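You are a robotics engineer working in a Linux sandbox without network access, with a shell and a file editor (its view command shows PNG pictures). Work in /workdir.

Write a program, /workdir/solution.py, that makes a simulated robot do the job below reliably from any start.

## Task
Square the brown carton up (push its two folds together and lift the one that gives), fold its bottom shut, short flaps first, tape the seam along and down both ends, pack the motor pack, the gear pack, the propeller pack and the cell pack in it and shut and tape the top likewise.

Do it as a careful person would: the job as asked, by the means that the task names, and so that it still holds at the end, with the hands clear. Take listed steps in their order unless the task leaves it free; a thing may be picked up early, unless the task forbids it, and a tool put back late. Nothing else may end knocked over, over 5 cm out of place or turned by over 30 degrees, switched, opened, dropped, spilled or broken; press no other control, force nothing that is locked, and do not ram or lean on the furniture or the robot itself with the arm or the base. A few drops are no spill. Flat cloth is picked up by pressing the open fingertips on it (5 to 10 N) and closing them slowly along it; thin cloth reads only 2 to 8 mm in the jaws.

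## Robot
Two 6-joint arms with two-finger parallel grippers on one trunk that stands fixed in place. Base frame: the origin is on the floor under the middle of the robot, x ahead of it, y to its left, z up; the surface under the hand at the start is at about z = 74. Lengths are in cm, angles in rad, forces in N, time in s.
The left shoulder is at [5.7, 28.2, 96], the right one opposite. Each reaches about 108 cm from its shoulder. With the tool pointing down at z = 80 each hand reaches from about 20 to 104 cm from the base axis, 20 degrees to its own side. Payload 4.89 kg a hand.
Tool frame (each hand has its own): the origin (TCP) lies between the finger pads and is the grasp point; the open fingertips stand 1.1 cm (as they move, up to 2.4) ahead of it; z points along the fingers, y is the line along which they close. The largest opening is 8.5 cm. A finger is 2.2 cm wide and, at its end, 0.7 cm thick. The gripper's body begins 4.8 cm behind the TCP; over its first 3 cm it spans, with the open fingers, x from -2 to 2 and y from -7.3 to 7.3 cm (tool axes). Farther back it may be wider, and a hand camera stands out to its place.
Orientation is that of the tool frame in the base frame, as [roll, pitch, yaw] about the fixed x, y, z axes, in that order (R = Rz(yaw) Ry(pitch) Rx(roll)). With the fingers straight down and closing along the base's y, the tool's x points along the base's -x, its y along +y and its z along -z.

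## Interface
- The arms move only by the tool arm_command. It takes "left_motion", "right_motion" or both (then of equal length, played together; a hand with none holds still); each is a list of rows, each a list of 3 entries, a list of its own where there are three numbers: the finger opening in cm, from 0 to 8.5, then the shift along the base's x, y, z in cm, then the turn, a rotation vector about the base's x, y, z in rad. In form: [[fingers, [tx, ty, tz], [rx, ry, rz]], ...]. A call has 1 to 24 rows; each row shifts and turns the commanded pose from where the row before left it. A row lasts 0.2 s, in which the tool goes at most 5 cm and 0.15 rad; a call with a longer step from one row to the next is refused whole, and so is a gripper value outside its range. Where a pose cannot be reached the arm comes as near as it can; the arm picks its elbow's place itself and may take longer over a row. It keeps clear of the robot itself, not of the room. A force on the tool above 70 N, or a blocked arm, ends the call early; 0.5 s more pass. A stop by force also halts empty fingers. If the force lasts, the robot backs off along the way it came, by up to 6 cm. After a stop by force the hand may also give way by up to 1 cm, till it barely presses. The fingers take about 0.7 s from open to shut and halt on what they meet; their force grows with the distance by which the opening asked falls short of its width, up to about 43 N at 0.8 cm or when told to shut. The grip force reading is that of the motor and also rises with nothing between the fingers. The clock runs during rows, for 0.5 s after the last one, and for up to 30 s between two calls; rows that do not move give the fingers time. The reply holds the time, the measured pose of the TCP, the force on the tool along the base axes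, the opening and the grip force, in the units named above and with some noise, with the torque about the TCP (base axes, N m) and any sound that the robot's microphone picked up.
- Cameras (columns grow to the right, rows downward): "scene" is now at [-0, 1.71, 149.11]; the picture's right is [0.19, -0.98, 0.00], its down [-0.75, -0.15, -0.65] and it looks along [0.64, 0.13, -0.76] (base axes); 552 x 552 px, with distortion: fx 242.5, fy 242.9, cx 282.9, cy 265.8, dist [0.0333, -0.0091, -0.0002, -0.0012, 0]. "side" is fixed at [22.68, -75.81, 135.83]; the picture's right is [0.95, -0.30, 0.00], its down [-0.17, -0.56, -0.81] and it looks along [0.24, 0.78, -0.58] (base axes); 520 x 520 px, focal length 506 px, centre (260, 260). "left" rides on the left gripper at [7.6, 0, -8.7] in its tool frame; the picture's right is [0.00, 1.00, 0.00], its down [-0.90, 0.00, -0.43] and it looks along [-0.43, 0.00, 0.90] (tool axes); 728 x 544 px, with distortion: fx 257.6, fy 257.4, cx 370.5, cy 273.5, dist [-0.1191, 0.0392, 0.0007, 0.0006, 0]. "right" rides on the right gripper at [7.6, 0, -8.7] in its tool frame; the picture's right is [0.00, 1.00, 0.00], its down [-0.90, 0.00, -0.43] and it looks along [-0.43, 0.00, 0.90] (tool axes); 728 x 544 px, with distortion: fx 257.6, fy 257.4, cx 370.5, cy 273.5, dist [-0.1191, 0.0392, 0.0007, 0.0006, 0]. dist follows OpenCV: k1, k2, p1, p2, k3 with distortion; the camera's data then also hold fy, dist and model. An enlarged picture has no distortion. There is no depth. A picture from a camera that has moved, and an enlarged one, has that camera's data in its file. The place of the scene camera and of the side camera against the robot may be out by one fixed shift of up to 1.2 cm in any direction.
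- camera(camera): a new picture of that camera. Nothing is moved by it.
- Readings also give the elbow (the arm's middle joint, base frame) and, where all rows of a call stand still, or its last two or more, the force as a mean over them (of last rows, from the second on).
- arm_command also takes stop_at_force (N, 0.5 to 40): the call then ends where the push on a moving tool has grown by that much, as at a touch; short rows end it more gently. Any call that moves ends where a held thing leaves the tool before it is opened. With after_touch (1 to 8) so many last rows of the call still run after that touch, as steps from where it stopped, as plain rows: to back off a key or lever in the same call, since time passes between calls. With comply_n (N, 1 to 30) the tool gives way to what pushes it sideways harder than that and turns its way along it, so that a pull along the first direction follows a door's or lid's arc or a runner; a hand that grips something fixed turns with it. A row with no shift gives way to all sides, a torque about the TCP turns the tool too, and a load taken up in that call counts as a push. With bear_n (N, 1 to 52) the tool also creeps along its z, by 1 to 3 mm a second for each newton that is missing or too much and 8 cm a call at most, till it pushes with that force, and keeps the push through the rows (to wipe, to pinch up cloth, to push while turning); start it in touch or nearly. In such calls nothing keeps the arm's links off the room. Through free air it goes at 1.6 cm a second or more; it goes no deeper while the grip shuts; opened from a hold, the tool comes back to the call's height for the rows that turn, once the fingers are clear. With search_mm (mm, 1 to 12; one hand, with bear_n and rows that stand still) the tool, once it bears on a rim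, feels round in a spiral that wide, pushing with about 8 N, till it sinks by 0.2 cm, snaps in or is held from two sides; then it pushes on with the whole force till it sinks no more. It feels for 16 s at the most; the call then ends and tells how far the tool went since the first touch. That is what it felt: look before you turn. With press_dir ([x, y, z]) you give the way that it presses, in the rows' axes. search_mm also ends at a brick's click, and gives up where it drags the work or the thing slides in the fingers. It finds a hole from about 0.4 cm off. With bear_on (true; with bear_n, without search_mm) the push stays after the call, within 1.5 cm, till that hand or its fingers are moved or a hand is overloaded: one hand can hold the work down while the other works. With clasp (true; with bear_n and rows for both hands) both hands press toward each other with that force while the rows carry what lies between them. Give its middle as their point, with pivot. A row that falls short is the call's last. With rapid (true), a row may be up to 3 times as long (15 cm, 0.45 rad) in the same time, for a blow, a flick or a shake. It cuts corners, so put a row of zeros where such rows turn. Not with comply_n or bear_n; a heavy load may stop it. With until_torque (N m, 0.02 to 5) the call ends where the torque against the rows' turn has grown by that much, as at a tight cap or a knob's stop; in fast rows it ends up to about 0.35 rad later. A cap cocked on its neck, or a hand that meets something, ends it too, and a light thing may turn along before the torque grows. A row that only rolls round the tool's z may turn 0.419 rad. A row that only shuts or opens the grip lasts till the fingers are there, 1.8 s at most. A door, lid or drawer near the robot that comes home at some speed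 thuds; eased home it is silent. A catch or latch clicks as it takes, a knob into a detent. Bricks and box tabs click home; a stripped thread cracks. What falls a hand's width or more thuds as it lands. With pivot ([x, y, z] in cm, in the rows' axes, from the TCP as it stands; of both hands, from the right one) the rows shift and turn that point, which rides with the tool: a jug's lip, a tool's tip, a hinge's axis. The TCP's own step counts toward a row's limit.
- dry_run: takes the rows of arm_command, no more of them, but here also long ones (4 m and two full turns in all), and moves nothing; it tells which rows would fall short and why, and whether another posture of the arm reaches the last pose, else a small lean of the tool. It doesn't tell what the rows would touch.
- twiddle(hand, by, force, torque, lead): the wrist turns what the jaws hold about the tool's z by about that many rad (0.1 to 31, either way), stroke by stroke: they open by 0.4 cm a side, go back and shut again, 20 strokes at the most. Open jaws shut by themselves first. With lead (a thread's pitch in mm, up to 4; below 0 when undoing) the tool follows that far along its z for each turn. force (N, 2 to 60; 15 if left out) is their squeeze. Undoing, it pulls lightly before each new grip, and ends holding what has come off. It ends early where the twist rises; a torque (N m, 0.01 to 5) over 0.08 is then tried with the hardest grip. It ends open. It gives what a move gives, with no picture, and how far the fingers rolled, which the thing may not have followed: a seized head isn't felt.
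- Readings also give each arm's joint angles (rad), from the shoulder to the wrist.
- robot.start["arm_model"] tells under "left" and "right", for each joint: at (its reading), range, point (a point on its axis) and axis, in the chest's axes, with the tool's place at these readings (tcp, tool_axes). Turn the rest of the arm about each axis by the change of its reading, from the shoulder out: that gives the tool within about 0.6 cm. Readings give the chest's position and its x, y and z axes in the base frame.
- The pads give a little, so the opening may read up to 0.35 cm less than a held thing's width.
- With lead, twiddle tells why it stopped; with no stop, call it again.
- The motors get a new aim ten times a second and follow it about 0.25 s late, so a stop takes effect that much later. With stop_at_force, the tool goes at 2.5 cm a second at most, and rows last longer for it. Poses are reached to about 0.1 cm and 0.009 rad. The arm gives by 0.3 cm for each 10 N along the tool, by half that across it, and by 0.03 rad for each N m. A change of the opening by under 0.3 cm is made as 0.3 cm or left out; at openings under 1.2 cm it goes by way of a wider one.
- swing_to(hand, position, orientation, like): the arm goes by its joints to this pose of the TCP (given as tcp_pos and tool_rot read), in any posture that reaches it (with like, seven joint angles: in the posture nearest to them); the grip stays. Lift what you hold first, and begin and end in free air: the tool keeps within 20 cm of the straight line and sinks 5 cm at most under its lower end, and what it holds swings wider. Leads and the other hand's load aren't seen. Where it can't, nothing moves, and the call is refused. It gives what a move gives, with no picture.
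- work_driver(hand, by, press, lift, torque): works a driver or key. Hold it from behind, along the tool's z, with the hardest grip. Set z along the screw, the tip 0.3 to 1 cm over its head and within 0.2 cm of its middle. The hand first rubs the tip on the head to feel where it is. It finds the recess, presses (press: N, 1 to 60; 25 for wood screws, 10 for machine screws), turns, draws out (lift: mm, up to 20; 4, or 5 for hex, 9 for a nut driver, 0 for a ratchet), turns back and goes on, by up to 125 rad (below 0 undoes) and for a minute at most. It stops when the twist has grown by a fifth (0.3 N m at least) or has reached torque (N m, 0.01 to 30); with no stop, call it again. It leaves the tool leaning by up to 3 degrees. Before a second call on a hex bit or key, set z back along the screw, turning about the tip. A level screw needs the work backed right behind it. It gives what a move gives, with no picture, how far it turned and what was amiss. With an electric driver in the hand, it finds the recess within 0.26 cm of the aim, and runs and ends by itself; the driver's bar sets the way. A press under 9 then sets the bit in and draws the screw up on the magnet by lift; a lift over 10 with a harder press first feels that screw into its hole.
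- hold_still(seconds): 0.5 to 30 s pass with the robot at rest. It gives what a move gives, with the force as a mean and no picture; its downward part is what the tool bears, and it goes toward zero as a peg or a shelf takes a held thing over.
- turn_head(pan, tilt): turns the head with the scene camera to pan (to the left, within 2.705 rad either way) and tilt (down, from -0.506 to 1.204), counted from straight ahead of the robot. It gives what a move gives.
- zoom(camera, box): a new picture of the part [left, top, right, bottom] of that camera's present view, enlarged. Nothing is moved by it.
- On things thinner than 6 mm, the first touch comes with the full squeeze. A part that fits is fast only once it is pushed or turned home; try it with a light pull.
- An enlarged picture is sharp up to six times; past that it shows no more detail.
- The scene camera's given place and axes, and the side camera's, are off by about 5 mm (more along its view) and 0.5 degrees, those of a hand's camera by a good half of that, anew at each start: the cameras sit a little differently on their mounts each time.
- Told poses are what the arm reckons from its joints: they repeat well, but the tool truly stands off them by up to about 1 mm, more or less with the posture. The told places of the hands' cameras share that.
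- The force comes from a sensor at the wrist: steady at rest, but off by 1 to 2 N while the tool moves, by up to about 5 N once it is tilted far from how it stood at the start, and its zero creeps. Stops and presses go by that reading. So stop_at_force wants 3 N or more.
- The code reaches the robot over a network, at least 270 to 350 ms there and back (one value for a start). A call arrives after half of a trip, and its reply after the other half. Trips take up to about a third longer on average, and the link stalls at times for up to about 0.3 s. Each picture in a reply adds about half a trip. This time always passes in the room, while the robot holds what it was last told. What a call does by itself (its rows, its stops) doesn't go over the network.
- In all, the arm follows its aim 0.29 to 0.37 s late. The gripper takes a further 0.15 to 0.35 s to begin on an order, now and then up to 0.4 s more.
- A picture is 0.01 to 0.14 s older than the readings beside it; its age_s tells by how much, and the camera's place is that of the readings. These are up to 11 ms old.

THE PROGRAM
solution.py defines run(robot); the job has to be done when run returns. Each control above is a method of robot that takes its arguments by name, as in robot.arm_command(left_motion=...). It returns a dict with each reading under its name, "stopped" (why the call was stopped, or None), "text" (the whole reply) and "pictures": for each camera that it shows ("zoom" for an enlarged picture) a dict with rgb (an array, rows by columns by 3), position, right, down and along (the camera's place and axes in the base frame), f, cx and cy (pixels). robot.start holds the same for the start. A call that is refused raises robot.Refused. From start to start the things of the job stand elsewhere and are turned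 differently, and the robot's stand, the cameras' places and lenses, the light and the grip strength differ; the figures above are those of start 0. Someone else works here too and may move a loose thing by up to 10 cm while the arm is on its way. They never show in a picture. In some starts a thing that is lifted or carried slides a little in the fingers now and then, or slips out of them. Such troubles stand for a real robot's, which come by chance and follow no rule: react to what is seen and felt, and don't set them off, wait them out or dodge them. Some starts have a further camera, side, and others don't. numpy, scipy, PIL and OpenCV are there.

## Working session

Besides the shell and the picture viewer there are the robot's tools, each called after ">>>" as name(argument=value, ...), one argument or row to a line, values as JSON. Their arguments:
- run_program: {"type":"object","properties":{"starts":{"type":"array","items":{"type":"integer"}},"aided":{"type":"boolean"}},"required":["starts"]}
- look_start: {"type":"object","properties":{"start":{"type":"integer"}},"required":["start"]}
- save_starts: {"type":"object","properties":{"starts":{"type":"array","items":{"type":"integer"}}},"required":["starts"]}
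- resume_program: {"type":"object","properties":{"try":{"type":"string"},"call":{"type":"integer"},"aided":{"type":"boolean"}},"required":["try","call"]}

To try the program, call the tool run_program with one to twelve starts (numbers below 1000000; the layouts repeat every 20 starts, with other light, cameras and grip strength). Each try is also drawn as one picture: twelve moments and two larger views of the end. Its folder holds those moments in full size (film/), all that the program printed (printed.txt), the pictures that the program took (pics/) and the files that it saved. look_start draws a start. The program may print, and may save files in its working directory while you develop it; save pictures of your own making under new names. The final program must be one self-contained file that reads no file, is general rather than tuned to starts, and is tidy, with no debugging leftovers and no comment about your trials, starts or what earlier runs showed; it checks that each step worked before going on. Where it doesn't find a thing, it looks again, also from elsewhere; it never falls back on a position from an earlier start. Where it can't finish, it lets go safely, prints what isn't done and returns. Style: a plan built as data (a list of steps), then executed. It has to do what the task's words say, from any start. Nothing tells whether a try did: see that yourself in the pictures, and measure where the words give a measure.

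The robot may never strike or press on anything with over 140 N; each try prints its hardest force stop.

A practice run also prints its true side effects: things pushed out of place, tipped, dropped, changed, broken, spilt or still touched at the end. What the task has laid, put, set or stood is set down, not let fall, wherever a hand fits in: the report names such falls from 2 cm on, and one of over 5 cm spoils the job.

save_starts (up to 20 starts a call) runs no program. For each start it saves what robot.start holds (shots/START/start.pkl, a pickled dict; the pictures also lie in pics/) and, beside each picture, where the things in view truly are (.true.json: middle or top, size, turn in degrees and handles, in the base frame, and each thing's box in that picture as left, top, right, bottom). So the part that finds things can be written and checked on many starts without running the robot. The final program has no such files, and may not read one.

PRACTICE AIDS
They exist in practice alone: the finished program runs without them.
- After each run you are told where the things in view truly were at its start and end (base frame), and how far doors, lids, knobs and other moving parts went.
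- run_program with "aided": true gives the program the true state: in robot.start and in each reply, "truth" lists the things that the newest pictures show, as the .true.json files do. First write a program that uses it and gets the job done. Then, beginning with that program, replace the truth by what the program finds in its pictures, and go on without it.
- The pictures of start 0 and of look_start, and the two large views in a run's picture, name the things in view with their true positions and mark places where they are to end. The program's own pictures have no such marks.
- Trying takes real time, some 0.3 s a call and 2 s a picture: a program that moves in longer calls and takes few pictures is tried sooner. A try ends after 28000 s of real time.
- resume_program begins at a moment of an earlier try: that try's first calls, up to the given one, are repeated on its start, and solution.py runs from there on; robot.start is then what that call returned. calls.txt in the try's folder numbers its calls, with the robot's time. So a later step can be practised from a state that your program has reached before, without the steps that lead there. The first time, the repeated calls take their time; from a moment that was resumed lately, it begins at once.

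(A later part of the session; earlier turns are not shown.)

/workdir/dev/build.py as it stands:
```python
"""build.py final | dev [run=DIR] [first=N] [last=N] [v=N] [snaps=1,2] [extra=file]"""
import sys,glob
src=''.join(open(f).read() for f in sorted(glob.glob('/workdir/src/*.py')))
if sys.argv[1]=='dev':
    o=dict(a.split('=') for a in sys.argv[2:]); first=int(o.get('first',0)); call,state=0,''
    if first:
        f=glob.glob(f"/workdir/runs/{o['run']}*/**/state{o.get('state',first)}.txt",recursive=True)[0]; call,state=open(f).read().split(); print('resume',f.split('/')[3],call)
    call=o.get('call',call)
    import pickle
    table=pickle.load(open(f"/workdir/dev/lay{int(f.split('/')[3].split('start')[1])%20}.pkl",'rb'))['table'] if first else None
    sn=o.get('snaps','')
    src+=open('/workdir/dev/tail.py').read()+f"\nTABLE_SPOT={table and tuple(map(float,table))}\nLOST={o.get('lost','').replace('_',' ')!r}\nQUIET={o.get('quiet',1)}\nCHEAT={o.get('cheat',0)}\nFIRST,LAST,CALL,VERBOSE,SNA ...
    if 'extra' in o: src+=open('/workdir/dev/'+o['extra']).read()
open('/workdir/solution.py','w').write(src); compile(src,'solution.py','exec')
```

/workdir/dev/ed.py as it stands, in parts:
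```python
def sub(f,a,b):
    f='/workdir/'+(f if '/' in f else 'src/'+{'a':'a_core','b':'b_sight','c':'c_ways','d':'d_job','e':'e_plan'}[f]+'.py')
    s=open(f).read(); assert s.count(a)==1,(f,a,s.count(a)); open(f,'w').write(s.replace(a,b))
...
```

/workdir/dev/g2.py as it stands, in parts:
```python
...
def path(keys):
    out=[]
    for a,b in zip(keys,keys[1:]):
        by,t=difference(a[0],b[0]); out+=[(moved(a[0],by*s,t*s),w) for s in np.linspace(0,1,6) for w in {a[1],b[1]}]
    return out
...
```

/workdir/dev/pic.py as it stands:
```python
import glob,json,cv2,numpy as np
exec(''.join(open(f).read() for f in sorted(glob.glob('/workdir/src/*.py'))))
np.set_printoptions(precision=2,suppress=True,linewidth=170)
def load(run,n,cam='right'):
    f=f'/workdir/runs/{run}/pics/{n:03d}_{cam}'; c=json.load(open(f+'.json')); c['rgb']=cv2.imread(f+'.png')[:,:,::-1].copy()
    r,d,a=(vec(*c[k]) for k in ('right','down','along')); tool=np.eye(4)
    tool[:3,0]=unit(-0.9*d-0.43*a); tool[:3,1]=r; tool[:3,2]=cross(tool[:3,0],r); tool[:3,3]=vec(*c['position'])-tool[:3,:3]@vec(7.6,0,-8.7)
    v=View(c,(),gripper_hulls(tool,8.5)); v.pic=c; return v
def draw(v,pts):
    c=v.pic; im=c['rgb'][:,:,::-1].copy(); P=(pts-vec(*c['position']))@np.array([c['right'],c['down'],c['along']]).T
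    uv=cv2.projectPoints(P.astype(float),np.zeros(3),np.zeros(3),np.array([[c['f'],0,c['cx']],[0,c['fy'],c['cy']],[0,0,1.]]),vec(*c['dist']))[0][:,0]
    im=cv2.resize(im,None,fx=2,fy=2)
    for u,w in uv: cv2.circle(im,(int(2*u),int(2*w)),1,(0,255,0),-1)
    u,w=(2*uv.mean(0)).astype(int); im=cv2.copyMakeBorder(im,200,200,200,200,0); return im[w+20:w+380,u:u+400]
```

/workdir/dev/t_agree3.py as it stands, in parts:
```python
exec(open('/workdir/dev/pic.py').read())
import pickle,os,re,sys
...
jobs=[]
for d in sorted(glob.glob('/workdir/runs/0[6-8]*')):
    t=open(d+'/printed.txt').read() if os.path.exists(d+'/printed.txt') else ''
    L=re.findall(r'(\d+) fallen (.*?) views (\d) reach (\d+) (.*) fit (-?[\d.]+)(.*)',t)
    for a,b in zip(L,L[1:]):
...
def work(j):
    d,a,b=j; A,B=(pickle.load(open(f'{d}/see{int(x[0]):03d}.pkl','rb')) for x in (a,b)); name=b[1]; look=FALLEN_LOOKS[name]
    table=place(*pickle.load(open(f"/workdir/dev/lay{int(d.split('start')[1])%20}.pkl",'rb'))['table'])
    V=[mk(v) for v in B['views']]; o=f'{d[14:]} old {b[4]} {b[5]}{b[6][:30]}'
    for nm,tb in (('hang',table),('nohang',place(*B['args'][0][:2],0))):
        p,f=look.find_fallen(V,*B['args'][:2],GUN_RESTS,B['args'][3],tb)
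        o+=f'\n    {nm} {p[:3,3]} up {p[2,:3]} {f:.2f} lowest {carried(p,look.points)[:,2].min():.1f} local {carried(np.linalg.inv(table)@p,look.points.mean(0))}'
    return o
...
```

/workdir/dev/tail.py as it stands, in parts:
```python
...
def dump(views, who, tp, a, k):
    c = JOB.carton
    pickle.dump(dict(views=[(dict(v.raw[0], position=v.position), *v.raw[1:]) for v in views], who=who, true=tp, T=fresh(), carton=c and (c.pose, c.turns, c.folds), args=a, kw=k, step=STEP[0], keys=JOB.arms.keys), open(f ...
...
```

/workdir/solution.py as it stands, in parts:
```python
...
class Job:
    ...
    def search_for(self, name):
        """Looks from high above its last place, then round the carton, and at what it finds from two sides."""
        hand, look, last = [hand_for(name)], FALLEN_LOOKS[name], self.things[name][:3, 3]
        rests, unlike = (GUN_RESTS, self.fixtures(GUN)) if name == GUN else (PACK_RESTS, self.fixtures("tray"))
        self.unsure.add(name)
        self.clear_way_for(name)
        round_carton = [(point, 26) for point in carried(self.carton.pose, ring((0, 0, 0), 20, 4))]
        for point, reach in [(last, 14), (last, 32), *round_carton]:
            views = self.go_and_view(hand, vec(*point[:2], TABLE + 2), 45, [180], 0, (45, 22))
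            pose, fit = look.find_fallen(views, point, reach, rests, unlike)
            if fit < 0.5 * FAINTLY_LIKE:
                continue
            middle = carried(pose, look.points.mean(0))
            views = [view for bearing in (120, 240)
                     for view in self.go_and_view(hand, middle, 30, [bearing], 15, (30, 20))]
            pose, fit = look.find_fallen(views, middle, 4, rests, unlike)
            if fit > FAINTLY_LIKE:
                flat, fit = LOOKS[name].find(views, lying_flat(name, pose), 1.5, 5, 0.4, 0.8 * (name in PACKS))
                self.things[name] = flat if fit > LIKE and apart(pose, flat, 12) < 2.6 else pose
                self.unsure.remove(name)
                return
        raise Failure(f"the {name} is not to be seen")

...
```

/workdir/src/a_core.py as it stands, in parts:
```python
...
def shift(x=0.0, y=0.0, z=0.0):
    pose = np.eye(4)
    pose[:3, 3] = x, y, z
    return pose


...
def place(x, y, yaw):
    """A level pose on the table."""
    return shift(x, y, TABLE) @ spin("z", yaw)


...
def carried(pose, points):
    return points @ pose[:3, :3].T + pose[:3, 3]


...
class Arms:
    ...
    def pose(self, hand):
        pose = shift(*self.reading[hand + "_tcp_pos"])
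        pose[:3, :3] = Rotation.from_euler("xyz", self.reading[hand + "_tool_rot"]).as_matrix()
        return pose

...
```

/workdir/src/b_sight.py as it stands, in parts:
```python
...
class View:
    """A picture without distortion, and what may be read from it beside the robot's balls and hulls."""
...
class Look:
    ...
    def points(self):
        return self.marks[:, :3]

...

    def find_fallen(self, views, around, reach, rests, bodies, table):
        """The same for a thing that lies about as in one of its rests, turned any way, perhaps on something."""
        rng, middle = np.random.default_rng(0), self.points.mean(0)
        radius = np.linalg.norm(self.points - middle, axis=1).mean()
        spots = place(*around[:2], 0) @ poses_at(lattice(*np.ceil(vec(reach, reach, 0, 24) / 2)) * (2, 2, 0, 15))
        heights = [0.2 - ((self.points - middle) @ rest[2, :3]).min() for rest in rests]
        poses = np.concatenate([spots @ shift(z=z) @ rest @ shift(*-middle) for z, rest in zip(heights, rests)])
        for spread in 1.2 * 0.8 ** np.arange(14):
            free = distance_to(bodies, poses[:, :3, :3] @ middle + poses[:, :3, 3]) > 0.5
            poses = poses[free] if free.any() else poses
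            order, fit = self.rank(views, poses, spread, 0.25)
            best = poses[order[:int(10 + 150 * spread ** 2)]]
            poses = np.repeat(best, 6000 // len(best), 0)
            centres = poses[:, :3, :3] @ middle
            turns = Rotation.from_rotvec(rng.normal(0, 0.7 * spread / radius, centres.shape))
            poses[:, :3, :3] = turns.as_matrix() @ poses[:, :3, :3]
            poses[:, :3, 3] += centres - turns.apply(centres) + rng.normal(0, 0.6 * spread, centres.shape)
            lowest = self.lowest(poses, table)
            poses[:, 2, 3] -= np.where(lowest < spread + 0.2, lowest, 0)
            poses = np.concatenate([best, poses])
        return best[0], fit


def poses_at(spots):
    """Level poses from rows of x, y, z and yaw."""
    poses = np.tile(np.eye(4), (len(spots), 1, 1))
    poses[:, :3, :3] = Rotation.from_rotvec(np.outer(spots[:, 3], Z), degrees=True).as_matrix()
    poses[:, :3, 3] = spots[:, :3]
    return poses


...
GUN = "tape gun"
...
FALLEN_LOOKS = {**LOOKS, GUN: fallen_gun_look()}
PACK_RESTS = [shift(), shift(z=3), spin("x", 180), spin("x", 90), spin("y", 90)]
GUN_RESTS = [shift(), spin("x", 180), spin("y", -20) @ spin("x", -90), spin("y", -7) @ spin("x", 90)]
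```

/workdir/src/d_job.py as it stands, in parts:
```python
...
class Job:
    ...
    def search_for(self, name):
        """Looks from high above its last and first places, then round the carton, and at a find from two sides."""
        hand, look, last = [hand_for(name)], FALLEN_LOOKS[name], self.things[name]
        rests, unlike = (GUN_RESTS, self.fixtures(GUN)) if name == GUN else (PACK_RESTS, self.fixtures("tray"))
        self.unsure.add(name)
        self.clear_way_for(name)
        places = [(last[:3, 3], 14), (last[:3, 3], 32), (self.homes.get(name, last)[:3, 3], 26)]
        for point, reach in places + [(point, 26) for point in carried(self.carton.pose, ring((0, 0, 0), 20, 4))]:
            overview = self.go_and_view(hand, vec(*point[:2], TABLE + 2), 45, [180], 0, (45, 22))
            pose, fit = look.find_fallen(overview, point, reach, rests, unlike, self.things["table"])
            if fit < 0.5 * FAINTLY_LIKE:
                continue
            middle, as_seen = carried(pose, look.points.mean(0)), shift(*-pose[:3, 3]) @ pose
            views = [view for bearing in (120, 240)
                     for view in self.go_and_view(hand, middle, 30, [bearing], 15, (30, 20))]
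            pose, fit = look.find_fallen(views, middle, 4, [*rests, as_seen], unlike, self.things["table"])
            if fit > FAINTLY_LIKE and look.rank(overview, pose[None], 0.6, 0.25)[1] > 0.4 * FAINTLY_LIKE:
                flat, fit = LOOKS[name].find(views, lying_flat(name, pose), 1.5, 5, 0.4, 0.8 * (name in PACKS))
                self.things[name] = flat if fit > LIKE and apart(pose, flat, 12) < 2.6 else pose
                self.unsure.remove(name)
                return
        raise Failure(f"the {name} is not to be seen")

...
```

```bash
cd /workdir && cat dev/ed.py && python3 - <<'EOF'
exec(open('/workdir/dev/ed.py').read())
sub('d',"""            middle, as_seen = carried(pose, look.points.mean(0)), shift(*-pose[:3, 3]) @ pose
""","""            middle = carried(pose, look.points.mean(0))
""")
sub('d',"[*rests, as_seen]","rests")
EOF
cat > dev/t_agree4.py <<'EOF'
import os; os.environ['OMP_NUM_THREADS']=os.environ['OPENBLAS_NUM_THREADS']='1'
exec(open('/workdir/dev/pic.py').read())
import pickle,re,sys,inspect,textwrap
cv2.setNumThreads(0)
from multiprocessing import Pool
S=open('/workdir/src/b_sight.py').read(); S=textwrap.dedent(S[S.index('    def find_fallen'):S.index('def poses_at')].rstrip())
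old="turns = Rotation.from_rotvec(rng.normal(0, 0.7 * spread / radius, centres.shape))"
assert old in S
def variant(new,name):
    ns={}; exec(S.replace(old,new),globals(),ns); return ns['find_fallen']
VAR={'now':variant(old,'a'),
 'half':variant("turns = Rotation.from_rotvec(rng.normal(0, 0.7 * spread / radius, centres.shape) * np.resize([(0, 0, 1), (1, 1, 1)], centres.shape))",'b'),
 'late':variant("turns = Rotation.from_rotvec(rng.normal(0, 0.7 * spread / radius, centres.shape) * np.resize([(0, 0, 1), (0, 0, 1), (0, 0, 1), (1, 1, 1)], centres.shape))",'c')}
def mk(raw):
    p,b,h=raw; p=dict(p); p['rgb']=cv2.imdecode(p['rgb'],1); return View(p,b,h)
jobs=[]
for d in sorted(glob.glob('/workdir/runs/0[6-8]*')):
    t=open(d+'/printed.txt').read() if os.path.exists(d+'/printed.txt') else ''
    L=re.findall(r'(\d+) fallen (.*?) views (\d) reach (\d+) (.*) fit (-?[\d.]+)(.*)',t)
    for b in L:
        if b[3]=='4' and float(b[5])>0.12 and os.path.exists(f'{d}/see{int(b[0]):03d}.pkl'): jobs.append((d,b))
def work(j):
    d,b=j; B=pickle.load(open(f'{d}/see{int(b[0]):03d}.pkl','rb')); name=b[1]; look=FALLEN_LOOKS[name]
    if not B['who'].startswith('fallen'): return None
    table=place(*pickle.load(open(f"/workdir/dev/lay{int(d.split('start')[1])%20}.pkl",'rb'))['table'])
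    try:
        V=[mk(v) for v in B['views']]
        return (d[14:],name,float(b[5]),*[float(f(look,V,*B['args'][:2],GUN_RESTS if name==GUN else PACK_RESTS,B['args'][3],table)[1]) for f in VAR.values()])
    except Exception as e: return None
print(len(jobs),flush=True)
R=[r for r in Pool(2).map(work,jobs[-90:]) if r]
pickle.dump(R,open('/tmp/agree4.pkl','wb'))
for g in (True,False):
    F=np.array([r[3:] for r in R if (r[1]==GUN)==g]); print('gun' if g else 'pack',len(F),'mean',F.mean(0).round(3).tolist(),'short of best by >0.03',(F<F.max(1,keepdims=True)-0.03).sum(0))
for r in R:
    if max(r[3:])-min(r[3:])>0.03: print(r[0],r[1][:5],np.array(r[2:]))
EOF
time python3 dev/t_agree4.py
```

```text
def sub(f,a,b):
    f='/workdir/'+(f if '/' in f else 'src/'+{'a':'a_core','b':'b_sight','c':'c_ways','d':'d_job','e':'e_plan'}[f]+'.py')
    s=open(f).read(); assert s.count(a)==1,(f,a,s.count(a)); open(f,'w').write(s.replace(a,b))
def between(f,a,z,b):
    f='/workdir/'+(f if '/' in f else 'src/'+{'a':'a_core','b':'b_sight','c':'c_ways','d':'d_job','e':'e_plan'}[f]+'.py')
    s=open(f).read(); assert s.count(a)==1,(f,a,s.count(a)); i=s.index(a); j=len(s) if z is None else s.index(z,i+1); open(f,'w').write(s[:i]+b+s[j:])
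112
Still running in the background as job /tmp/bash_jobs.1000/c9caadf40b45 (pid 16413).
```

```bash
cat /tmp/bash_jobs.1000/c9caadf40b45/stdout | tail -n +8; cat /tmp/bash_jobs.1000/c9caadf40b45/stderr
```

```text
gun 53 mean [0.324, 0.321, 0.326] short of best by >0.03 [1 3 1]
pack 37 mean [0.444, 0.446, 0.446] short of best by >0.03 [0 0 0]
074_start68 tape  [0.35 0.35 0.3  0.3 ]
077_start106 tape  [0.38 0.24 0.24 0.38]
079_start106 tape  [0.24 0.38 0.24 0.38]

real	13m20.355s
user	23m3.758s
sys	1m33.703s
```

```bash
cd /workdir && python3 dev/build.py dev v=1
```

```text
(no output)
```

>>> run_program(
  starts=[367,362],
)

```text
start 367: the program ran to its end; ended at 982 s after 384 calls; force stops 0; side effects: none; picture: runs/091_start367/film.png
truly, at the start (base frame, cm): brown carton middle [40.5, -20.0, 74.2], turned -90.0 degrees; motor pack middle [50.4, 18.6, 75.9], turned -54.0 degrees; brown carton inside top [36.5, -20.0, 81.8], turned -90.0 degrees; gear pack middle [43.0, 13.3, 75.7], turned -54.0 degrees; propeller pack middle [57.4, 8.9, 75.6], turned -54.0 degrees; cell pack middle [50.0, 3.6, 76.0], turned -54.0 degrees; carton leaflet middle [70.5, -27.5, 87.3], turned -90.0 degrees; brown carton back top flap middle [48.9, -35.0, 75.1], turned to 0.0 degrees (shut 90.0, open 0.0); brown carton front top flap middle [48.9, -20.0, 74.2], turned to 0.0 degrees (shut 90.0, open 0.0); packing tray middle [50.2, 11.1, 74.7], turned -144.0 degrees; brown carton left top flap middle [48.5, -17.0, 74.8], turned to 0.0 degrees (shut 90.0, open 0.0); brown carton back wall middle [40.5, -35.0, 75.1], turned to 178.0 degrees (shut 90.0, open 0.0); blue tape gun middle [45.6, -59.5, 76.9], turned 0.0 degrees; brown carton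 left wall middle [40.5, -17.0, 74.8], turned to 2.0 degrees (shut 90.0, open 0.0); brown carton back bottom flap middle [32.1, -35.0, 75.1], turned to 0.0 degrees (shut 90.0, open 0.0); brown carton front bottom flap middle [32.1, -20.0, 74.2], turned to 0.0 degrees (shut 90.0, open 0.0)
truly, at the end (base frame, cm): brown carton middle [49.3, -26.4, 78.7], turned -119.0 degrees; motor pack middle [44.3, -19.0, 76.2], turned -118.0 degrees; brown carton inside top [42.6, -22.7, 74.8], turned -119.0 degrees; gear pack middle [40.0, -27.1, 76.0], turned -118.0 degrees; propeller pack middle [44.7, -18.8, 78.9], turned -118.0 degrees; cell pack middle [40.2, -27.1, 78.9], turned -119.0 degrees; brown carton right top flap middle [39.0, -28.9, 82.9], turned to 90.0 degrees (shut 90.0, open 0.0); brown carton front top flap middle [46.0, -24.6, 83.3], turned to 90.3 degrees (shut 90.0, open 0.0); brown carton right wall middle [37.3, -32.3, 78.7], turned to 87.6 degrees (shut 90.0, open 0.0)
truly, parts that move: brown carton back top flap turns from 90 (shut) to 0 (open) degrees: 0 at the start, 0 to 90.3 on the way, 90.3 at the end; brown carton front top flap turns from 90 (shut) to 0 (open) degrees: 0 at the start, -15.3 to 90.3 on the way, 90.3 at the end; brown carton left top flap turns from 90 (shut) to 0 (open) degrees: 0 at the start, 0 to 95.1 on the way, 90 at the end; brown carton back wall turns from 90 (shut) to 0 (open) degrees: 178 at the start, 45 to 178 on the way, 92.4 at the end; brown carton left wall turns from 90 (shut) to 0 (open) degrees: 2 at the start, 2 to 135 on the way, 87.6 at the end; brown carton back bottom flap turns from 90 (shut) to 0 (open) degrees: 0 at the start, -12.9 to 90.3 on the way, 90 at the end; brown carton front bottom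 flap turns from 90 (shut) to 0 (open) degrees: 0 at the start, 0 to 90.3 on the way, 90 at the end; brown carton left bottom flap turns from 90 (shut) to 0 (open) degrees: 0 at the start, 0 to 94 on the way, 89.7 at the end
6.6]w2.20 [11.36 -4.07 95.  ] heard: rip, snap, rip
  348 895s hold_flaps:2017 r7 L[1.1 -0.1 -1.6]w6.04 r[-0.2 -0.6 -4.7] STOP row 3 (left hand): the held thing left the tool; 
  366 928s move:1258 r2 l[2.2 1.9 11.4] R[-6.8 -0.6 -2.3]w2.20 [-11.8  -5.8  35. ] heard: snap, rip
  368 931s move:1258 r3 l[1.8 1.5 10.7] R[-3.1 -0.5 -5.2]w2.20 [-12.04  -5.8   49.  ] heard: snap
  370 935s tape:2043 r5 L[0.5 0.5 -1.5]w6.04 r[-0.4 -0.7 -5.5] STOP row 3 (left hand): the held thing left the tool; 
#39 put the tape gun back after the top @371 937s
  373 grasp slide 0.0 turn 0.3 fit 0.69 err 
  375 954s set_down:tape gun r8 l[1.0 0.8 -1.8] R[-0.4 0.1 -1.6]w2.20 STOP row 4 (right hand): the force on the tool changed
  378 see_thing tape gun [34.9 -61.2 -0.3] fit 0.33
#40 check the top's tape @378 957s
  381 carton 3,4 moved [0.4 -0.2 0.3] fit 0.37
  383 carton 3,4 moved [-0.1 0.3 0.3] fit 0.31
#41 slide the tray back if it was moved @383 975s
#42 take the hands clear @383 975s
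Done.
END @384 982s

start 362: the program ran to its end; ended at 1271 s after 483 calls; force stops 0; side effects: none; picture: runs/091_start362/film.png
truly, at the start (base frame, cm): brown carton middle [75.4, -16.2, 74.2], turned -12.0 degrees; motor pack middle [63.2, 15.7, 75.9], turned -77.0 degrees; brown carton inside top [74.5, -20.1, 81.8], turned -12.0 degrees; gear pack middle [54.5, 13.6, 75.7], turned -77.0 degrees; propeller pack middle [66.0, 4.0, 75.6], turned -77.0 degrees; cell pack middle [57.2, 2.0, 76.0], turned -77.0 degrees; packing tray middle [60.2, 8.8, 74.7], turned -167.0 degrees; brown carton left bottom flap middle [70.7, -23.4, 74.8], turned to 0.0 degrees (shut 90.0, open 0.0); brown carton front bottom flap middle [73.6, -24.4, 74.2], turned to 0.0 degrees (shut 90.0, open 0.0); brown carton left wall middle [72.4, -15.6, 74.8], turned to 2.0 degrees (shut 90.0, open 0.0); brown carton left top flap middle [74.1, -7.8, 74.8], turned to 0.0 degrees (shut 90.0, open 0.0); brown carton back bottom flap middle [88.3, -27.6, 75.1], turned to 0.0 degrees (shut 90.0, open 0.0); brown carton front top flap middle [77.1, -8.0, 74.2], turned to 0.0 degrees (shut 90.0, open 0.0)
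truly, at the end (base frame, cm): brown carton middle [84.8, -25.5, 78.7], turned -172.0 degrees; motor pack middle [87.9, -17.6, 76.2], turned -172.0 degrees; brown carton inside top [83.8, -17.9, 74.8], turned -172.0 degrees; gear pack middle [78.3, -18.8, 76.0], turned -175.0 degrees; propeller pack middle [88.1, -17.6, 78.9], turned -172.0 degrees; cell pack middle [78.3, -18.8, 78.9], turned -175.0 degrees
truly, parts that move: brown carton left bottom flap turns from 90 (shut) to 0 (open) degrees: 0 at the start, 0 to 91.9 on the way, 89.7 at the end; brown carton front bottom flap turns from 90 (shut) to 0 (open) degrees: 0 at the start, 0 to 90.3 on the way, 90 at the end; brown carton left wall turns from 90 (shut) to 0 (open) degrees: 2 at the start, 2 to 135 on the way, 87.6 at the end; brown carton left top flap turns from 90 (shut) to 0 (open) degrees: 0 at the start, 0 to 90.9 on the way, 89.9 at the end; brown carton back bottom flap turns from 90 (shut) to 0 (open) degrees: 0 at the start, -13 to 90.3 on the way, 90 at the end; brown carton front top flap turns from 90 (shut) to 0 (open) degrees: 0 at the start, -14 to 90.3 on the way, 90.3 at the end; brown carton back top flap turns from 90 (shut) to 0 (open) degrees: 0 at the start, 0 to 90.3 on the way, 90.2 at the end; brown carton back wall turns from 90 (shut) to 0 (open) degrees: 178 at the start, 45 to 178 on the way, 92.4 at the end
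] fit 0.58
  445 1160s set_down:tape gun r13 l[0.6 -1.0 0.1] R[2.1 1.6 0.3]w2.32 STOP row 10 (right hand): the force on the tool change
  448 see_thing tape gun [109.5 -47.1 39.1] fit 0.53
#40 check the top's tape @448 1163s
  451 carton 3,4 moved [0.7 0.2 1.0] fit 0.47
  454 carton 3,4 moved [0.0 0.2 0.7] fit 0.45
#41 slide the tray back if it was moved @454 1186s
  456 carton 3,4 moved [0.6 0.2 1.2] fit 0.39
  search drag [ 36. -21. 192.   9.] room 9.8 at 5
  459 1198s drag:1634 r24 l[1.3 0.2 -0.6] R[0.1 0.3 2.4]w0.00 STOP row 9 (right hand): the force on the tool changed
  468 carton 3,4 moved [-2.1 -4.0 -9.7] fit 0.08
  472 carton 3,4 moved [-0.9 -1.0 -25.3] fit 0.04
  472 carton 3,4 moved [-1.1 1.5 -42.5] fit 0.30
  search drag [-14. -14. 179.   4.] room 5.0 at 5
  475 1248s drag:1634 r12 L[0.8 0.0 1.3]w0.00 r[1.1 2.2 0.7] STOP row 12 (left hand): the force on the tool changed
  482 slide_tray tray [60.1 8.8 16.2] fit 0.52
#42 take the hands clear @482 1266s
Done.
END @483 1271s
```

```bash
cd /workdir && ls runs/091_start367 | tr '\n' ' ' && sed -n 284,304p runs/090_start367/calls.txt | cut -c1-170; grep -n "^#3[3-9]" runs/091_start367/printed.txt; cat runs/090_start367/printed.txt | head
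```

```text
calls.txt film film.png pics printed.txt see009.pkl see024.pkl see034.pkl see045.pkl see059.pkl see072.pkl see075.pkl see135.pkl see138.pkl see140.pkl see143.pkl see154.pkl see166.pkl see176.pkl see189.pkl see202.pkl see207.pkl see209.pkl see217.pkl see223.pkl see228.pkl see236.pkl see239.pkl see245.pkl see251.pkl see259.pkl see265.pkl see270.pkl see278.pkl see284.pkl see287.pkl see303.pkl see316.pkl see319.pkl see378.pkl see381.pkl see383.pkl solution.py state1.txt state10.txt state11.txt state12.txt state13.txt state14.txt state15.txt state16.txt state17.txt state18.txt state19.txt state19_196.txt state2.txt state20.txt state20_196.txt state21.txt state21_207.txt state22.txt state23.txt state24.txt state25.txt state26.txt state27.txt state28.txt state29.txt state3.txt state30.txt state31.txt state32.txt state33.txt state34.txt state35.txt state36.txt state37.txt state38.txt state39.txt state4.txt state40.txt state41.txt state42.txt state5.txt state6.txt state7.txt state8.txt state9.txt 284 754.0 s arm_command
285 754.4 s camera
286 757.3 s arm_command
287 760.6 s arm_command
288 763.8 s arm_command
289 765.9 s arm_command
290 766.2 s camera
291 771.4 s arm_command
292 772.6 s arm_command
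293 774.2 s arm_command
294 775.9 s arm_command
295 778.4 s arm_command
296 782.1 s arm_command
297 782.5 s camera
298 791.6 s arm_command
299 792.0 s camera
300 798.8 s arm_command
301 804.7 s arm_command
302 806.3 s arm_command
303 806.7 s camera
304 819.4 s arm_command
98:#33 fold the top's short flaps @284 751s
100:#34 fold the top's long flaps @300 789s
102:#35 have the tape gun at hand while holding the top @314 826s
103:#36 see where the top's seam lies @314 826s
105:#37 take the tape gun for the top @316 826s
108:#38 tape the top @326 855s
115:#39 put the tape gun back after the top @371 937s
Could not tape the top: what the right hand held has slipped out.
Could not have the tape gun at hand while holding the top: the right hand fell short of its way.
Could not have the tape gun at hand for the top: a move was stopped in row 4 (right hand): the force on the tool passed its limit at 70 N (the readings are from after the stop); the commanded pose is now the measured one.
Could not have the tape gun at hand for the top: a move was stopped in row 4 (right hand): the force on the tool passed its limit at 85 N (the readings are from after the stop); the commanded pose is now the measured one.
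Could not have the tape gun at hand for the top: a move was stopped in row 3 (right hand): the force on the tool passed its limit at 75 N (the readings are from after the stop); the commanded pose is now the measured one.
Could not have the tape gun at hand for the top: a move was stopped in row 3 (right hand): the force on the tool passed its limit at 70 N (the readings are from after the stop); the commanded pose is now the measured one.
Could not have the tape gun at hand for the top: a move was stopped in row 3 (right hand): the force on the tool passed its limit at 75 N (the readings are from after the stop); the commanded pose is now the measured one.
Not done: have the tape gun at hand for the top; fold the top's short flaps; fold the top's long flaps; have the tape gun at hand while holding the top; see where the top's seam lies; take the tape gun for the top; tape the top; put the tape gun back after the top; check the top's tape; slide the tray back if it was moved; take the hands clear.
```

```bash
cd /workdir && cat src/e_plan.py && sed -n 650,850p src/d_job.py
```

```text
# ------------------------------------------------------------------ the plan

class Step:
    """After a failure these hands withdraw, and the plan goes on so many steps further back."""

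    def __init__(self, what, action, *arguments, hands=HANDS, back=0, needed=True):
        self.what, self.action, self.arguments = what, action, arguments
        self.hands, self.back, self.needed = hands, back, needed


def closing(end, folds):
    return [Step(f"have the carton in its place for the {end}", Job.ready_carton, end, folds),
            Step(f"have the tape gun at hand for the {end}", Job.ready_gun),
            Step(f"fold the {end}'s short flaps", Job.fold_short_flaps, back=2),
            Step(f"fold the {end}'s long flaps", Job.fold_long_flaps, back=3),
            Step(f"have the tape gun at hand while holding the {end}", Job.ready_gun, back=4),
            Step(f"see where the {end}'s seam lies", Job.see_seam, back=5),
            Step(f"take the tape gun for the {end}", Job.take_gun, hands=["right"], back=2),
            Step(f"tape the {end}", Job.tape, hands=["right"], back=3),
            Step(f"put the tape gun back after the {end}", Job.put_gun_back, hands=["right"], needed=False),
            Step(f"check the {end}'s tape", Job.check_tape, back=9)]


def packing(name):
    return [Step(f"have the carton in its place for the {name}", Job.ready_carton, "top", 2),
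            Step(f"have the {name} at hand", Job.ready_pack, name, hands=["left"]),
            Step(f"pack the {name}", Job.pack, name, hands=["left"], back=2)]


PLAN = [
    Step("find the things", Job.survey),
    Step("choose where to work", Job.choose_places),
    Step("slide the tray aside if it is in the way", Job.slide_tray_aside),
    Step("make room round the flat carton", Job.make_room),
    Step("square the carton up", Job.square_up, back=1),
    Step("turn it bottom up", Job.carry, "turning", 1),
    *closing("bottom", 0),
    Step("take the carton to where it can be turned", Job.carry, "turning", 0),
    Step("lay it on its side", Job.carry, "turning", 1),
    Step("stand it upright", Job.carry, "turning", 1),
    *(step for name in PACKS for step in packing(name)),
    *closing("top", 2),
    Step("slide the tray back if it was moved", Job.slide_tray_back, needed=False),
    Step("take the hands clear", Job.go_home),
]
TRIES = 5


def run(robot):
    job, number, failures, undone = Job(robot), 0, [0] * len(PLAN), []
    while number < len(PLAN):
        step = PLAN[number]
        try:
            step.action(job, *step.arguments)
            number += 1
        except (Failure, robot.Refused) as failure:
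            print(f"Could not {step.what}: {failure}.")
            failures[number] += 1
            with suppress(Failure, robot.Refused):
                job.withdraw(step.hands)
            if failures[number] < TRIES:
                number -= step.back
                continue
            with suppress(Failure, robot.Refused):
                job.let_go()
            given_up = PLAN[number:] if step.needed else [step]
            undone += [step.what for step in given_up]
            number += len(given_up)
    print("Not done: " + "; ".join(undone) + "." if undone else "Done.")
            raise Failure("the hands found no carton between them")
        arms.follow(legs["carry"], 1.8, 0.1)
        self.carton = self.carton.at(pose, quarters)
        arms.follow(legs["let go"], 0.5)
        arms.follow(legs["leave"], 3)

    def ready_carton(self, where, folds):
        """Sees to it that the carton stands in this place. So many pairs of flaps stay folded from before."""
        self.empty_hands()
        self.stand = self.places[where]
        if self.carton.folds > folds:
            self.carton = self.carton.folded(math.ceil(self.carton.folds) - AJAR)
        if apart(self.carton.pose, self.stand, 10) > 3:
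            self.carry(where, 0)

    # ---- folding

    def fold_short_flaps(self):
        arms = self.arms
        legs = self.approach(lambda: short_flap_legs(self.carton.pose, self.carton.height), self.see_carton_in_place)
        if self.carton.folds % 2 > 1:    # they are under the long ones already
            return
        arms.follow(legs["above"])
        unloaded = arms.force("left")
        arms.follow_gently(legs["down"], 0.5)
        self.carton = self.carton.folded(int(self.carton.folds) + AJAR)
        if arms.follow(legs["fold"], 0.5, stop_at_force=20):
            arms.follow({hand: legs["down"][hand] + legs["above"][hand] for hand in HANDS}, 2)
            self.spread_long_flaps()
            raise Failure("they caught on the long ones")
        self.carton = self.carton.folded(int(self.carton.folds) + 1)
        arms.follow_gently(legs["take over"], 0.5)
        arms.press("left", 7, unloaded, 0.8)
        arms.follow(legs["leave"])
        self.carton = self.carton.at(self.carton.pose @ CREEP[self.carton.height])

    def spread_long_flaps(self):
        """A little farther each time."""
        self.spread += 0.5
        legs = self.approach(lambda: spreading_legs(self.carton.pose, self.carton.height, self.spread), self.see_carton)
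        for leg in legs.values():
            self.arms.follow_gently(leg, 0.5, 10)

    def fold_long_flaps(self):
        arms = self.arms
        legs = self.approach(lambda: long_flap_legs(self.carton.pose, self.carton.height),
                             lambda: self.see_carton(["right"]))
        arms.follow(legs["first above"])
        arms.follow_gently(legs["first"], 0.5, 35)
        arms.follow(legs["make room"])
        arms.follow_gently(legs["first down"], 0.5, 35)
        self.carton, self.unloaded = self.carton.folded(int(self.carton.folds) + AJAR), arms.force("left")
        arms.follow_gently(legs["second"], 0.5, 35)
        arms.follow(legs["leave"])
        arms.press("left", 12, self.unloaded)
        self.carton = self.carton.folded(int(self.carton.folds) + 1)

    # ---- handling the tape gun

    def see_grasp(self):
        """Looks at how the gun sits in the fingers now."""
        grasp, fit = grasp_seen(self.views("right")[0], self.arms.pose("right"), self.grasp)
        if fit < 0.35:
            raise Failure("the gun does not sit in the fingers as it should")
        self.grasp, self.arms.loads["right"] = grasp, load_of(GUN, grasp)

    def standing_way(self, gun, grasp):
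        """The best draw and turn for standing the gun up from this pose, and the room that they leave."""
        return search(lambda *standing: self.standing_up_room(gun, grasp, self.carton, self.arms.keys, *standing),
                      USUAL_GUN[1:], GUN_SPREAD[1:], 4, 20)

    def taping_grasp(self):
        """The grasp by which the gun is best stood up and used, and the room that it has for being stood up."""
        keys, gun, top = self.arms.keys, self.things[GUN], top_of(self.carton.pose, self.carton.height)

        def room_of(lean, *standing):
            grasp = gun_grasp(lean)
            taping = room_along(taping_outline(top, grasp), keys, self.fixtures(GUN), {"right": load_of(GUN, grasp)})
            return np.append(self.standing_up_room(gun, grasp, self.carton, keys, *standing), taping)

        grasp = gun_grasp(search(room_of, USUAL_GUN, GUN_SPREAD, 5, 24)[0][0])
        return grasp, self.standing_way(gun, grasp)[1] if lies_flat(GUN, gun) else -math.inf

    def best_rest(self, grasp, at_home):
        """Where the gun, held by this grasp, is best laid down, and the room for that."""
        def room_of(x, y, yaw):
            rest = place(x, y, yaw)
            way, outline = gun_laying_keys(rest, grasp), carried(rest, FALLEN_LOOKS[GUN].points[::3])
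            room = room_along([{"right": [raised(way[0], 7), *way[::2], backed(way[-1], 5)]}], keys, bodies)
            if at_home:
                return room
            lying = distance_to(bodies, outline).min() - 3, self.table_room(outline) - 1
            standing = self.standing_up_room(rest, gun_grasp(USUAL_GUN[0]), self.carton, keys, *USUAL_GUN[1:])
            return np.concatenate([room, lying, standing])

        keys, bodies, home = self.arms.keys, self.obstacles(GUN), self.homes.get(GUN, self.things[GUN])
        spot, room = search(room_of, spot_of(home), [0.1] * 3 if at_home else (22, 12, 35), 6, 24)
        return place(*spot), room

    def move_gun(self, at_home):
        """Takes it however it lies, and lays it right side up where it belongs, or else where it can be stood up."""
        self.clear_way_for(GUN)
        grasps = [grasp for grasp in grasps_of(GUN, self.things[GUN]) if self.best_rest(grasp, at_home)[1] > 0]
        if not grasps or self.best_grasp(GUN, grasps)[1] < TIGHT and not self.slide_free(GUN, grasps):
            raise Failure("the hand cannot get at the gun's handle")
        self.take(GUN, lambda: self.best_grasp(GUN, grasps))
        rest, _ = self.best_rest(self.grasp, at_home)
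        way = gun_laying_keys(rest, self.grasp)
        self.arms.follow({"right": [raised(self.arms.keys["right"], 9)]}, 2)
        self.travel({"right": raised(way[0], 7)}, 3, 0.1)
        self.arms.follow({"right": [raised(way[0], 3), *way[1:-1]]}, 1.2, 0.06)
        self.set_down(way[-1])
        self.things[GUN] = rest
        self.see_thing(GUN)

    def ready_gun(self):
        """Sees to it that the gun lies flat where the right hand can stand it up."""
        for _ in range(5):
            try:
                self.empty_hands()
                if GUN in self.unsure:
                    self.search_for(GUN)
                if self.taping_grasp()[1] > TIGHT:
                    return
                self.move_gun(at_home=False)
            except Slip as slip:
                print(f"Could not lay the tape gun down: {slip}.")
                self.withdraw(["right"])
        raise Failure("the tape gun does not come to lie as it should")

    def take_gun(self):
        arms = self.arms
        self.take(GUN, self.taping_grasp)
        self.see_grasp()
        self.picked_at = None
        standing, _ = self.standing_way(self.things[GUN], self.grasp)
        gun = arms.pose("right") @ np.linalg.inv(self.grasp)
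        arms.follow({"right": standing_keys(gun, self.grasp, *standing)}, 2, 0.1)
        arms.follow({"right": [raised(arms.keys["right"], 3)]})

    def lay_gun_down(self):
        """Where it belongs if it can be laid there from hanging, else where it was taken from."""
        for rest in (self.homes[GUN], self.things[GUN]):
            standing, room = self.standing_way(rest, self.grasp)
            if room > TIGHT:
                break
        self.travel({"right": raised(standing_keys(rest, self.grasp, *standing)[-1], 3)}, 3, 0.1)
        try:
            self.see_grasp()
            doubt = 0
        except Failure:
            doubt = 9    # the gun is levelled this much higher, and the table then rights it in the fingers
        way = standing_keys(rest, self.grasp, *standing)
        if self.arms.follow({"right": [raised(key, doubt) for key in way[::-1]] + way[:1]}, 2, 0.1, stop_at_force=20):
            self.arms.release("right", OPEN)
            raise Slip("the tape gun came to bear too early")
        self.set_down((rest @ self.grasp, 0.0))
        self.things[GUN] = rest

    def put_gun_back(self):
        """Fetches it if it then lies out of its place."""
        self.empty_hands()
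        self.see_thing(GUN)
        for _ in range(3):
            if apart(self.homes[GUN] @ shift(9), self.things[GUN] @ shift(9), 8) < 3.5:
                return
            self.move_gun(at_home=lies_flat(GUN, self.things[GUN]))
        raise Failure("the tape gun does not stay in its place")

    # ---- taping

    def see_seam(self):
        self.see_carton(["right"], np.linalg.norm(difference(self.carton.pose, self.arms.pose("right"))[0][:2]) > 15)

    def hold_flaps(self, hold):
        arms = self.arms
        if self.unloaded is None:
            self.travel({"left": raised(hold, 4)})
        arms.follow({"left": [raised(arms.keys["left"], 2.5), raised(hold, 2.5), raised(hold, 0.5)]}, 2.5)
        self.unloaded = arms.force("left")
        arms.follow({"left": [raised(hold, -0.2)]}, 0.4)
        arms.press("left", 8, self.unloaded)

    def tape(self):
        arms, top = self.arms, top_of(self.carton.pose, self.carton.height)
        if self.unloaded is None:
            self.hold_flaps(seam_hold_key(top))
        self.travel({"right": taping_key(top, self.grasp, 14, 4, 87)}, 3, 0.1)
        self.see_grasp()
        roller = Roller(arms, top, self.grasp)
        roller.move((14, 3, 90), (WALL + 1.2, -TAPE_LEG, 95), step=2.5)
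        arms.press("left", 12, self.unloaded)
        roller.tape_wall(1, -TAPE_LEG, -0.6, 95)
        roller.climb()
        arms.press("left", 8, self.unloaded)
        roller.tape_top((9.2, 89), (7.6, 87), (6, 86))
        self.hold_flaps(lane_hold_key(top))
        roller.tape_top((4, 79), (2, 73), (-1, 70), (-4, 67), (-7, 57), (-9.8, 47))
        height = roller.at[1]
        arms.press("left", 13, self.unloaded)
        roller.move((-11.3, height + 0.2, 45), (-12.4, height - 0.1, 40),
```

```bash
cd /workdir && python3 dev/build.py dev run=091_start367 first=35 state=38 call=295 lost=tape_gun v=1 && grep -n "def withdraw" -A28 src/d_job.py
```

```text
resume 091_start367 326
948:    def withdraw(self, hands):
949-        """Opens the hands that hold nothing, and takes them up and away from the work."""
950-        def way_out(hand):
951-            key = arms.keys[hand]
952-            ways = [[raised(backed(key, back / 3), 1.5), self.above(backed(key, back), up)]
953-                    for back, up in ((4, 9), (0, 9), (0, 1.5))]
954-            return max(ways, key=lambda way: min(0, room_along([{hand: way[1:]}], arms.keys, self.obstacles()).min()))
955-
956-        arms = self.arms
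957-        arms.resume_from_reading(HANDS)
958-        lost = self.held and not arms.holds(hand_for(self.held))
959-        if lost:
960-            self.things[self.held], self.held = arms.pose(hand_for(self.held)), None
961-        for hand in hands:
962-            if hand == "left":
963-                self.unloaded = None
964-            if not arms.holds(hand):
965-                arms.grip(hand, min(OPEN, arms.width(hand) + 1.5))
966-        arms.follow({hand: way_out(hand) for hand in hands}, 2)
967-        if lost and self.unloaded is None:    # in its fall it may have pushed the carton
968-            with suppress(Failure):
969-                self.see_carton(in_doubt=True)
970-
971-    def let_go(self):
972-        self.empty_hands()
973-        self.withdraw(HANDS)
974-
975-    def go_home(self):
976-        self.travel(HOME)
```

>>> resume_program(
  try="090_start367",
  call=295,
)

```text
start 367: the program ran to its end; ended at 1280 s after 168 calls; force stops 0; side effects: none; picture: runs/092_start367/film.png
truly, at the start (base frame, cm): brown carton middle [40.5, -20.0, 74.2], turned -90.0 degrees; motor pack middle [50.4, 18.6, 75.9], turned -54.0 degrees; brown carton inside top [36.5, -20.0, 81.8], turned -90.0 degrees; gear pack middle [43.0, 13.3, 75.7], turned -54.0 degrees; propeller pack middle [57.4, 8.9, 75.6], turned -54.0 degrees; cell pack middle [50.0, 3.6, 76.0], turned -54.0 degrees; carton leaflet middle [70.5, -27.5, 87.3], turned -90.0 degrees; brown carton back top flap middle [48.9, -35.0, 75.1], turned to 0.0 degrees (shut 90.0, open 0.0); brown carton front top flap middle [48.9, -20.0, 74.2], turned to 0.0 degrees (shut 90.0, open 0.0); packing tray middle [50.2, 11.1, 74.7], turned -144.0 degrees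; brown carton left top flap middle [48.5, -17.0, 74.8], turned to 0.0 degrees (shut 90.0, open 0.0); brown carton back wall middle [40.5, -35.0, 75.1], turned to 178.0 degrees (shut 90.0, open 0.0); blue tape gun middle [45.6, -59.5, 76.9], turned 0.0 degrees; brown carton left wall middle [40.5, -17.0, 74.8], turned to 2.0 degrees (shut 90.0, open 0.0); brown carton back bottom flap middle [32.1, -35.0, 75.1], turned to 0.0 degrees (shut 90.0, open 0.0); brown carton front bottom flap middle [32.1, -20.0, 74.2], turned to 0.0 degrees (shut 90.0, open 0.0)
truly, at the end (base frame, cm): brown carton middle [48.2, -24.2, 78.7], turned -117.0 degrees; motor pack middle [43.2, -17.0, 76.2], turned -116.0 degrees; brown carton inside top [41.4, -20.7, 74.8], turned -117.0 degrees; gear pack middle [39.0, -25.7, 76.0], turned -117.0 degrees; propeller pack middle [43.2, -16.8, 78.9], turned -116.0 degrees; cell pack middle [39.1, -25.5, 78.9], turned -117.0 degrees; brown carton right top flap middle [38.0, -27.1, 82.9], turned to 89.9 degrees (shut 90.0, open 0.0); brown carton right wall middle [36.4, -30.5, 78.7], turned to 87.5 degrees (shut 90.0, open 0.0); brown carton front top flap middle [44.8, -22.4, 83.3], turned to 90.2 degrees (shut 90.0, open 0.0)
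truly, parts that move: brown carton back top flap turns from 90 (shut) to 0 (open) degrees: 0 at the start, 0 to 90.3 on the way, 90.3 at the end; brown carton front top flap turns from 90 (shut) to 0 (open) degrees: 0 at the start, -15.6 to 90.3 on the way, 90.2 at the end; brown carton left top flap turns from 90 (shut) to 0 (open) degrees: 0 at the start, 0 to 92.5 on the way, 89.9 at the end; brown carton back wall turns from 90 (shut) to 0 (open) degrees: 178 at the start, 45 to 178 on the way, 92.5 at the end; brown carton left wall turns from 90 (shut) to 0 (open) degrees: 2 at the start, 2 to 135 on the way, 87.5 at the end; brown carton back bottom flap turns from 90 (shut) to 0 (open) degrees: 0 at the start, -13.7 to 90.3 on the way, 90 at the end; brown carton front bottom flap turns from 90 (shut) to 0 (open) degrees: 0 at the start, 0 to 90.3 on the way, 90 at the end; brown carton left bottom flap turns from 90 (shut) to 0 (open) degrees: 0 at the start, 0 to 90.1 on the way, 89.7 at the end
e:1258 r3 l[1.7 3.0 12.0] R[-3.8 -0.4 -5.4]w2.20 [-11.82  -5.8   49.  ] heard: snap
  436 1197s tape:2043 r5 L[1.0 0.8 -1.5]w6.04 r[-0.3 -0.5 -5.6] STOP row 3 (left hand): the held thing left the tool; 
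#39 put the tape gun back after the top @437 1199s
  search standing_way [  0. -18.] room -1.3 at 1
  439 grasp slide 0.0 turn 0.3 fit 0.64 err 
  441 1218s set_down:tape gun r8 l[0.9 0.7 -1.2] R[-0.1 -1.4 -0.2]w2.20 STOP row 5 (right hand): the force on the tool changed
  444 see_thing tape gun [47.8 -61.1 -24.6] fit 0.41
  447 see_thing tape gun [48.1 -61.0 -25.2] fit 0.40
  455 1256s set_down:tape gun r13 l[0.6 0.8 -0.1] R[-0.5 -1.2 -1.3]w2.20 STOP row 10 (right hand): the force on the tool change
  458 see_thing tape gun [36.2 -61.3 0.7] fit 0.33
#40 check the top's tape @458 1260s
  460 carton 3,4 moved [0.4 -0.2 0.3] fit 0.41
  462 carton 3,4 moved [-0.1 0.2 -0.3] fit 0.32
#41 slide the tray back if it was moved @462 1273s
#42 take the hands clear @462 1273s
Done.
END @463 1280s
```

```bash
cd /workdir && grep -v "heard: .*rip" runs/092_start367/printed.txt | cut -c1-190 | head -60
```

```text
#35 have the tape gun at hand while holding the top @295 778s
  297 fallen tape gun views 1 reach 14 [21.0 -58.0 74.4] up [0.5 -0.8 0.1] fit 0.31
  302 fallen tape gun views 2 reach 4 [20.5 -58.0 74.7] up [0.5 -0.8 -0.0] fit 0.32
  302 search_for tape gun [20.6 -55.7 -20.7] fit 0.01
  search taping_grasp [ 34.  11. -65.] room -17.0 at 3
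  search drag [ 20. -21. 175. -23.] room 5.1 at 5
  306 835s drag:1634 r24 l[0.9 0.4 2.7] R[0.0 -0.1 -1.0]w0.00 STOP row 7 (right hand): the force on the tool changed
  310 841s drag:1637 r24 l[1.4 -0.2 2.3] R[-0.4 -1.0 -1.6]w0.00 STOP row 7 (right hand): the force on the tool changed
  LAST  308 838s press:404 r1 l[0.8 0.4 2.9] R[-0.0 2.5 11.6]w0.00
  LAST  309 839s press:404 r1 l[1.2 0.5 3.0] R[-0.1 2.1 8.6]w0.00
  LAST  310 841s drag:1637 r24 l[1.4 -0.2 2.3] R[-0.4 -1.0 -1.6]w0.00 STOP row 7 (right hand): the force on the tool changed
  LAST ready_gun:1963 move_gun:1942 slide_free:1648 drag:1637 follow_gently:389
  312 snap 
Could not have the tape gun at hand while holding the top: a hand met something hard.
#31 have the carton in its place for the top @315 849s
#32 have the tape gun at hand for the top @315 849s
  318 fallen tape gun views 1 reach 14 [21.8 -59.5 75.5] up [0.5 -0.9 -0.1] fit 0.41
  323 fallen tape gun views 2 reach 4 [21.6 -59.7 75.7] up [0.5 -0.8 -0.2] fit 0.26
  323 search_for tape gun [23.1 -57.8 -4.3] fit 0.02
  search taping_grasp [ 33.   8. -55.] room -18.5 at 3
  search drag [ 21. -19. 177. -20.] room 5.0 at 5
  329 918s drag:1634 r24 l[0.4 0.3 -0.2] R[0.4 -0.3 0.2]w0.00 STOP row 9 (right hand): the force on the tool changed
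  338 fallen tape gun views 1 reach 14 [42.4 -78.6 77.5] up [0.4 -0.9 -0.1] fit 0.45
  343 fallen tape gun views 2 reach 4 [42.4 -78.8 77.2] up [0.4 -0.9 -0.0] fit 0.35
  343 search_for tape gun [43.7 -76.6 -8.5] fit 0.07
  345 see_thing tape gun [42.4 -78.7 -11.8] fit 0.21
  353 996s set_down:tape gun r13 l[-0.2 0.6 0.3] R[-0.6 -0.6 1.1]w3.40 STOP row 10 (right hand): the force on the tool change
  356 see_thing tape gun [49.3 -61.6 -24.8] fit 0.47
#33 fold the top's short flaps @356 1000s
  359 carton 3,3.5 moved [1.3 2.3 3.3] fit 0.45
  362 carton 3,3.5 moved [1.3 2.2 3.1] fit 0.41
  362 carton 3,3.5 moved [1.3 2.2 3.0] fit 0.41
  365 carton 3,3.5 moved [-0.1 0.1 0.2] fit 0.49
#34 fold the top's long flaps @366 1043s
  369 carton 3,3.5 moved [-0.0 -0.1 0.2] fit 0.50
#35 have the tape gun at hand while holding the top @379 1082s
#36 see where the top's seam lies @379 1082s
  381 carton 3,4 moved [-0.0 -0.1 -0.8] fit 0.36
#37 take the tape gun for the top @381 1082s
  384 see_thing tape gun [48.7 -61.4 -25.0] fit 0.43
  389 grasp slide 0.7 turn -0.0 fit 0.63 err 
#38 tape the top @391 1116s
  394 grasp slide 0.0 turn 2.7 fit 0.61 err 
  413 1155s hold_flaps:2017 r7 L[0.9 0.6 -1.8]w6.08 r[-0.1 -0.8 -5.5] STOP row 3 (left hand): the held thing left the tool; 
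  434 1193s move:1258 r3 l[1.7 3.0 12.0] R[-3.8 -0.4 -5.4]w2.20 [-11.82  -5.8   49.  ] heard: snap
  436 1197s tape:2043 r5 L[1.0 0.8 -1.5]w6.04 r[-0.3 -0.5 -5.6] STOP row 3 (left hand): the held thing left the tool; 
#39 put the tape gun back after the top @437 1199s
  search standing_way [  0. -18.] room -1.3 at 1
  439 grasp slide 0.0 turn 0.3 fit 0.64 err 
  441 1218s set_down:tape gun r8 l[0.9 0.7 -1.2] R[-0.1 -1.4 -0.2]w2.20 STOP row 5 (right hand): the force on the tool changed
  444 see_thing tape gun [47.8 -61.1 -24.6] fit 0.41
  447 see_thing tape gun [48.1 -61.0 -25.2] fit 0.40
  455 1256s set_down:tape gun r13 l[0.6 0.8 -0.1] R[-0.5 -1.2 -1.3]w2.20 STOP row 10 (right hand): the force on the tool change
  458 see_thing tape gun [36.2 -61.3 0.7] fit 0.33
#40 check the top's tape @458 1260s
  460 carton 3,4 moved [0.4 -0.2 0.3] fit 0.41
  462 carton 3,4 moved [-0.1 0.2 -0.3] fit 0.32
#41 slide the tray back if it was moved @462 1273s
#42 take the hands clear @462 1273s
Done.
```

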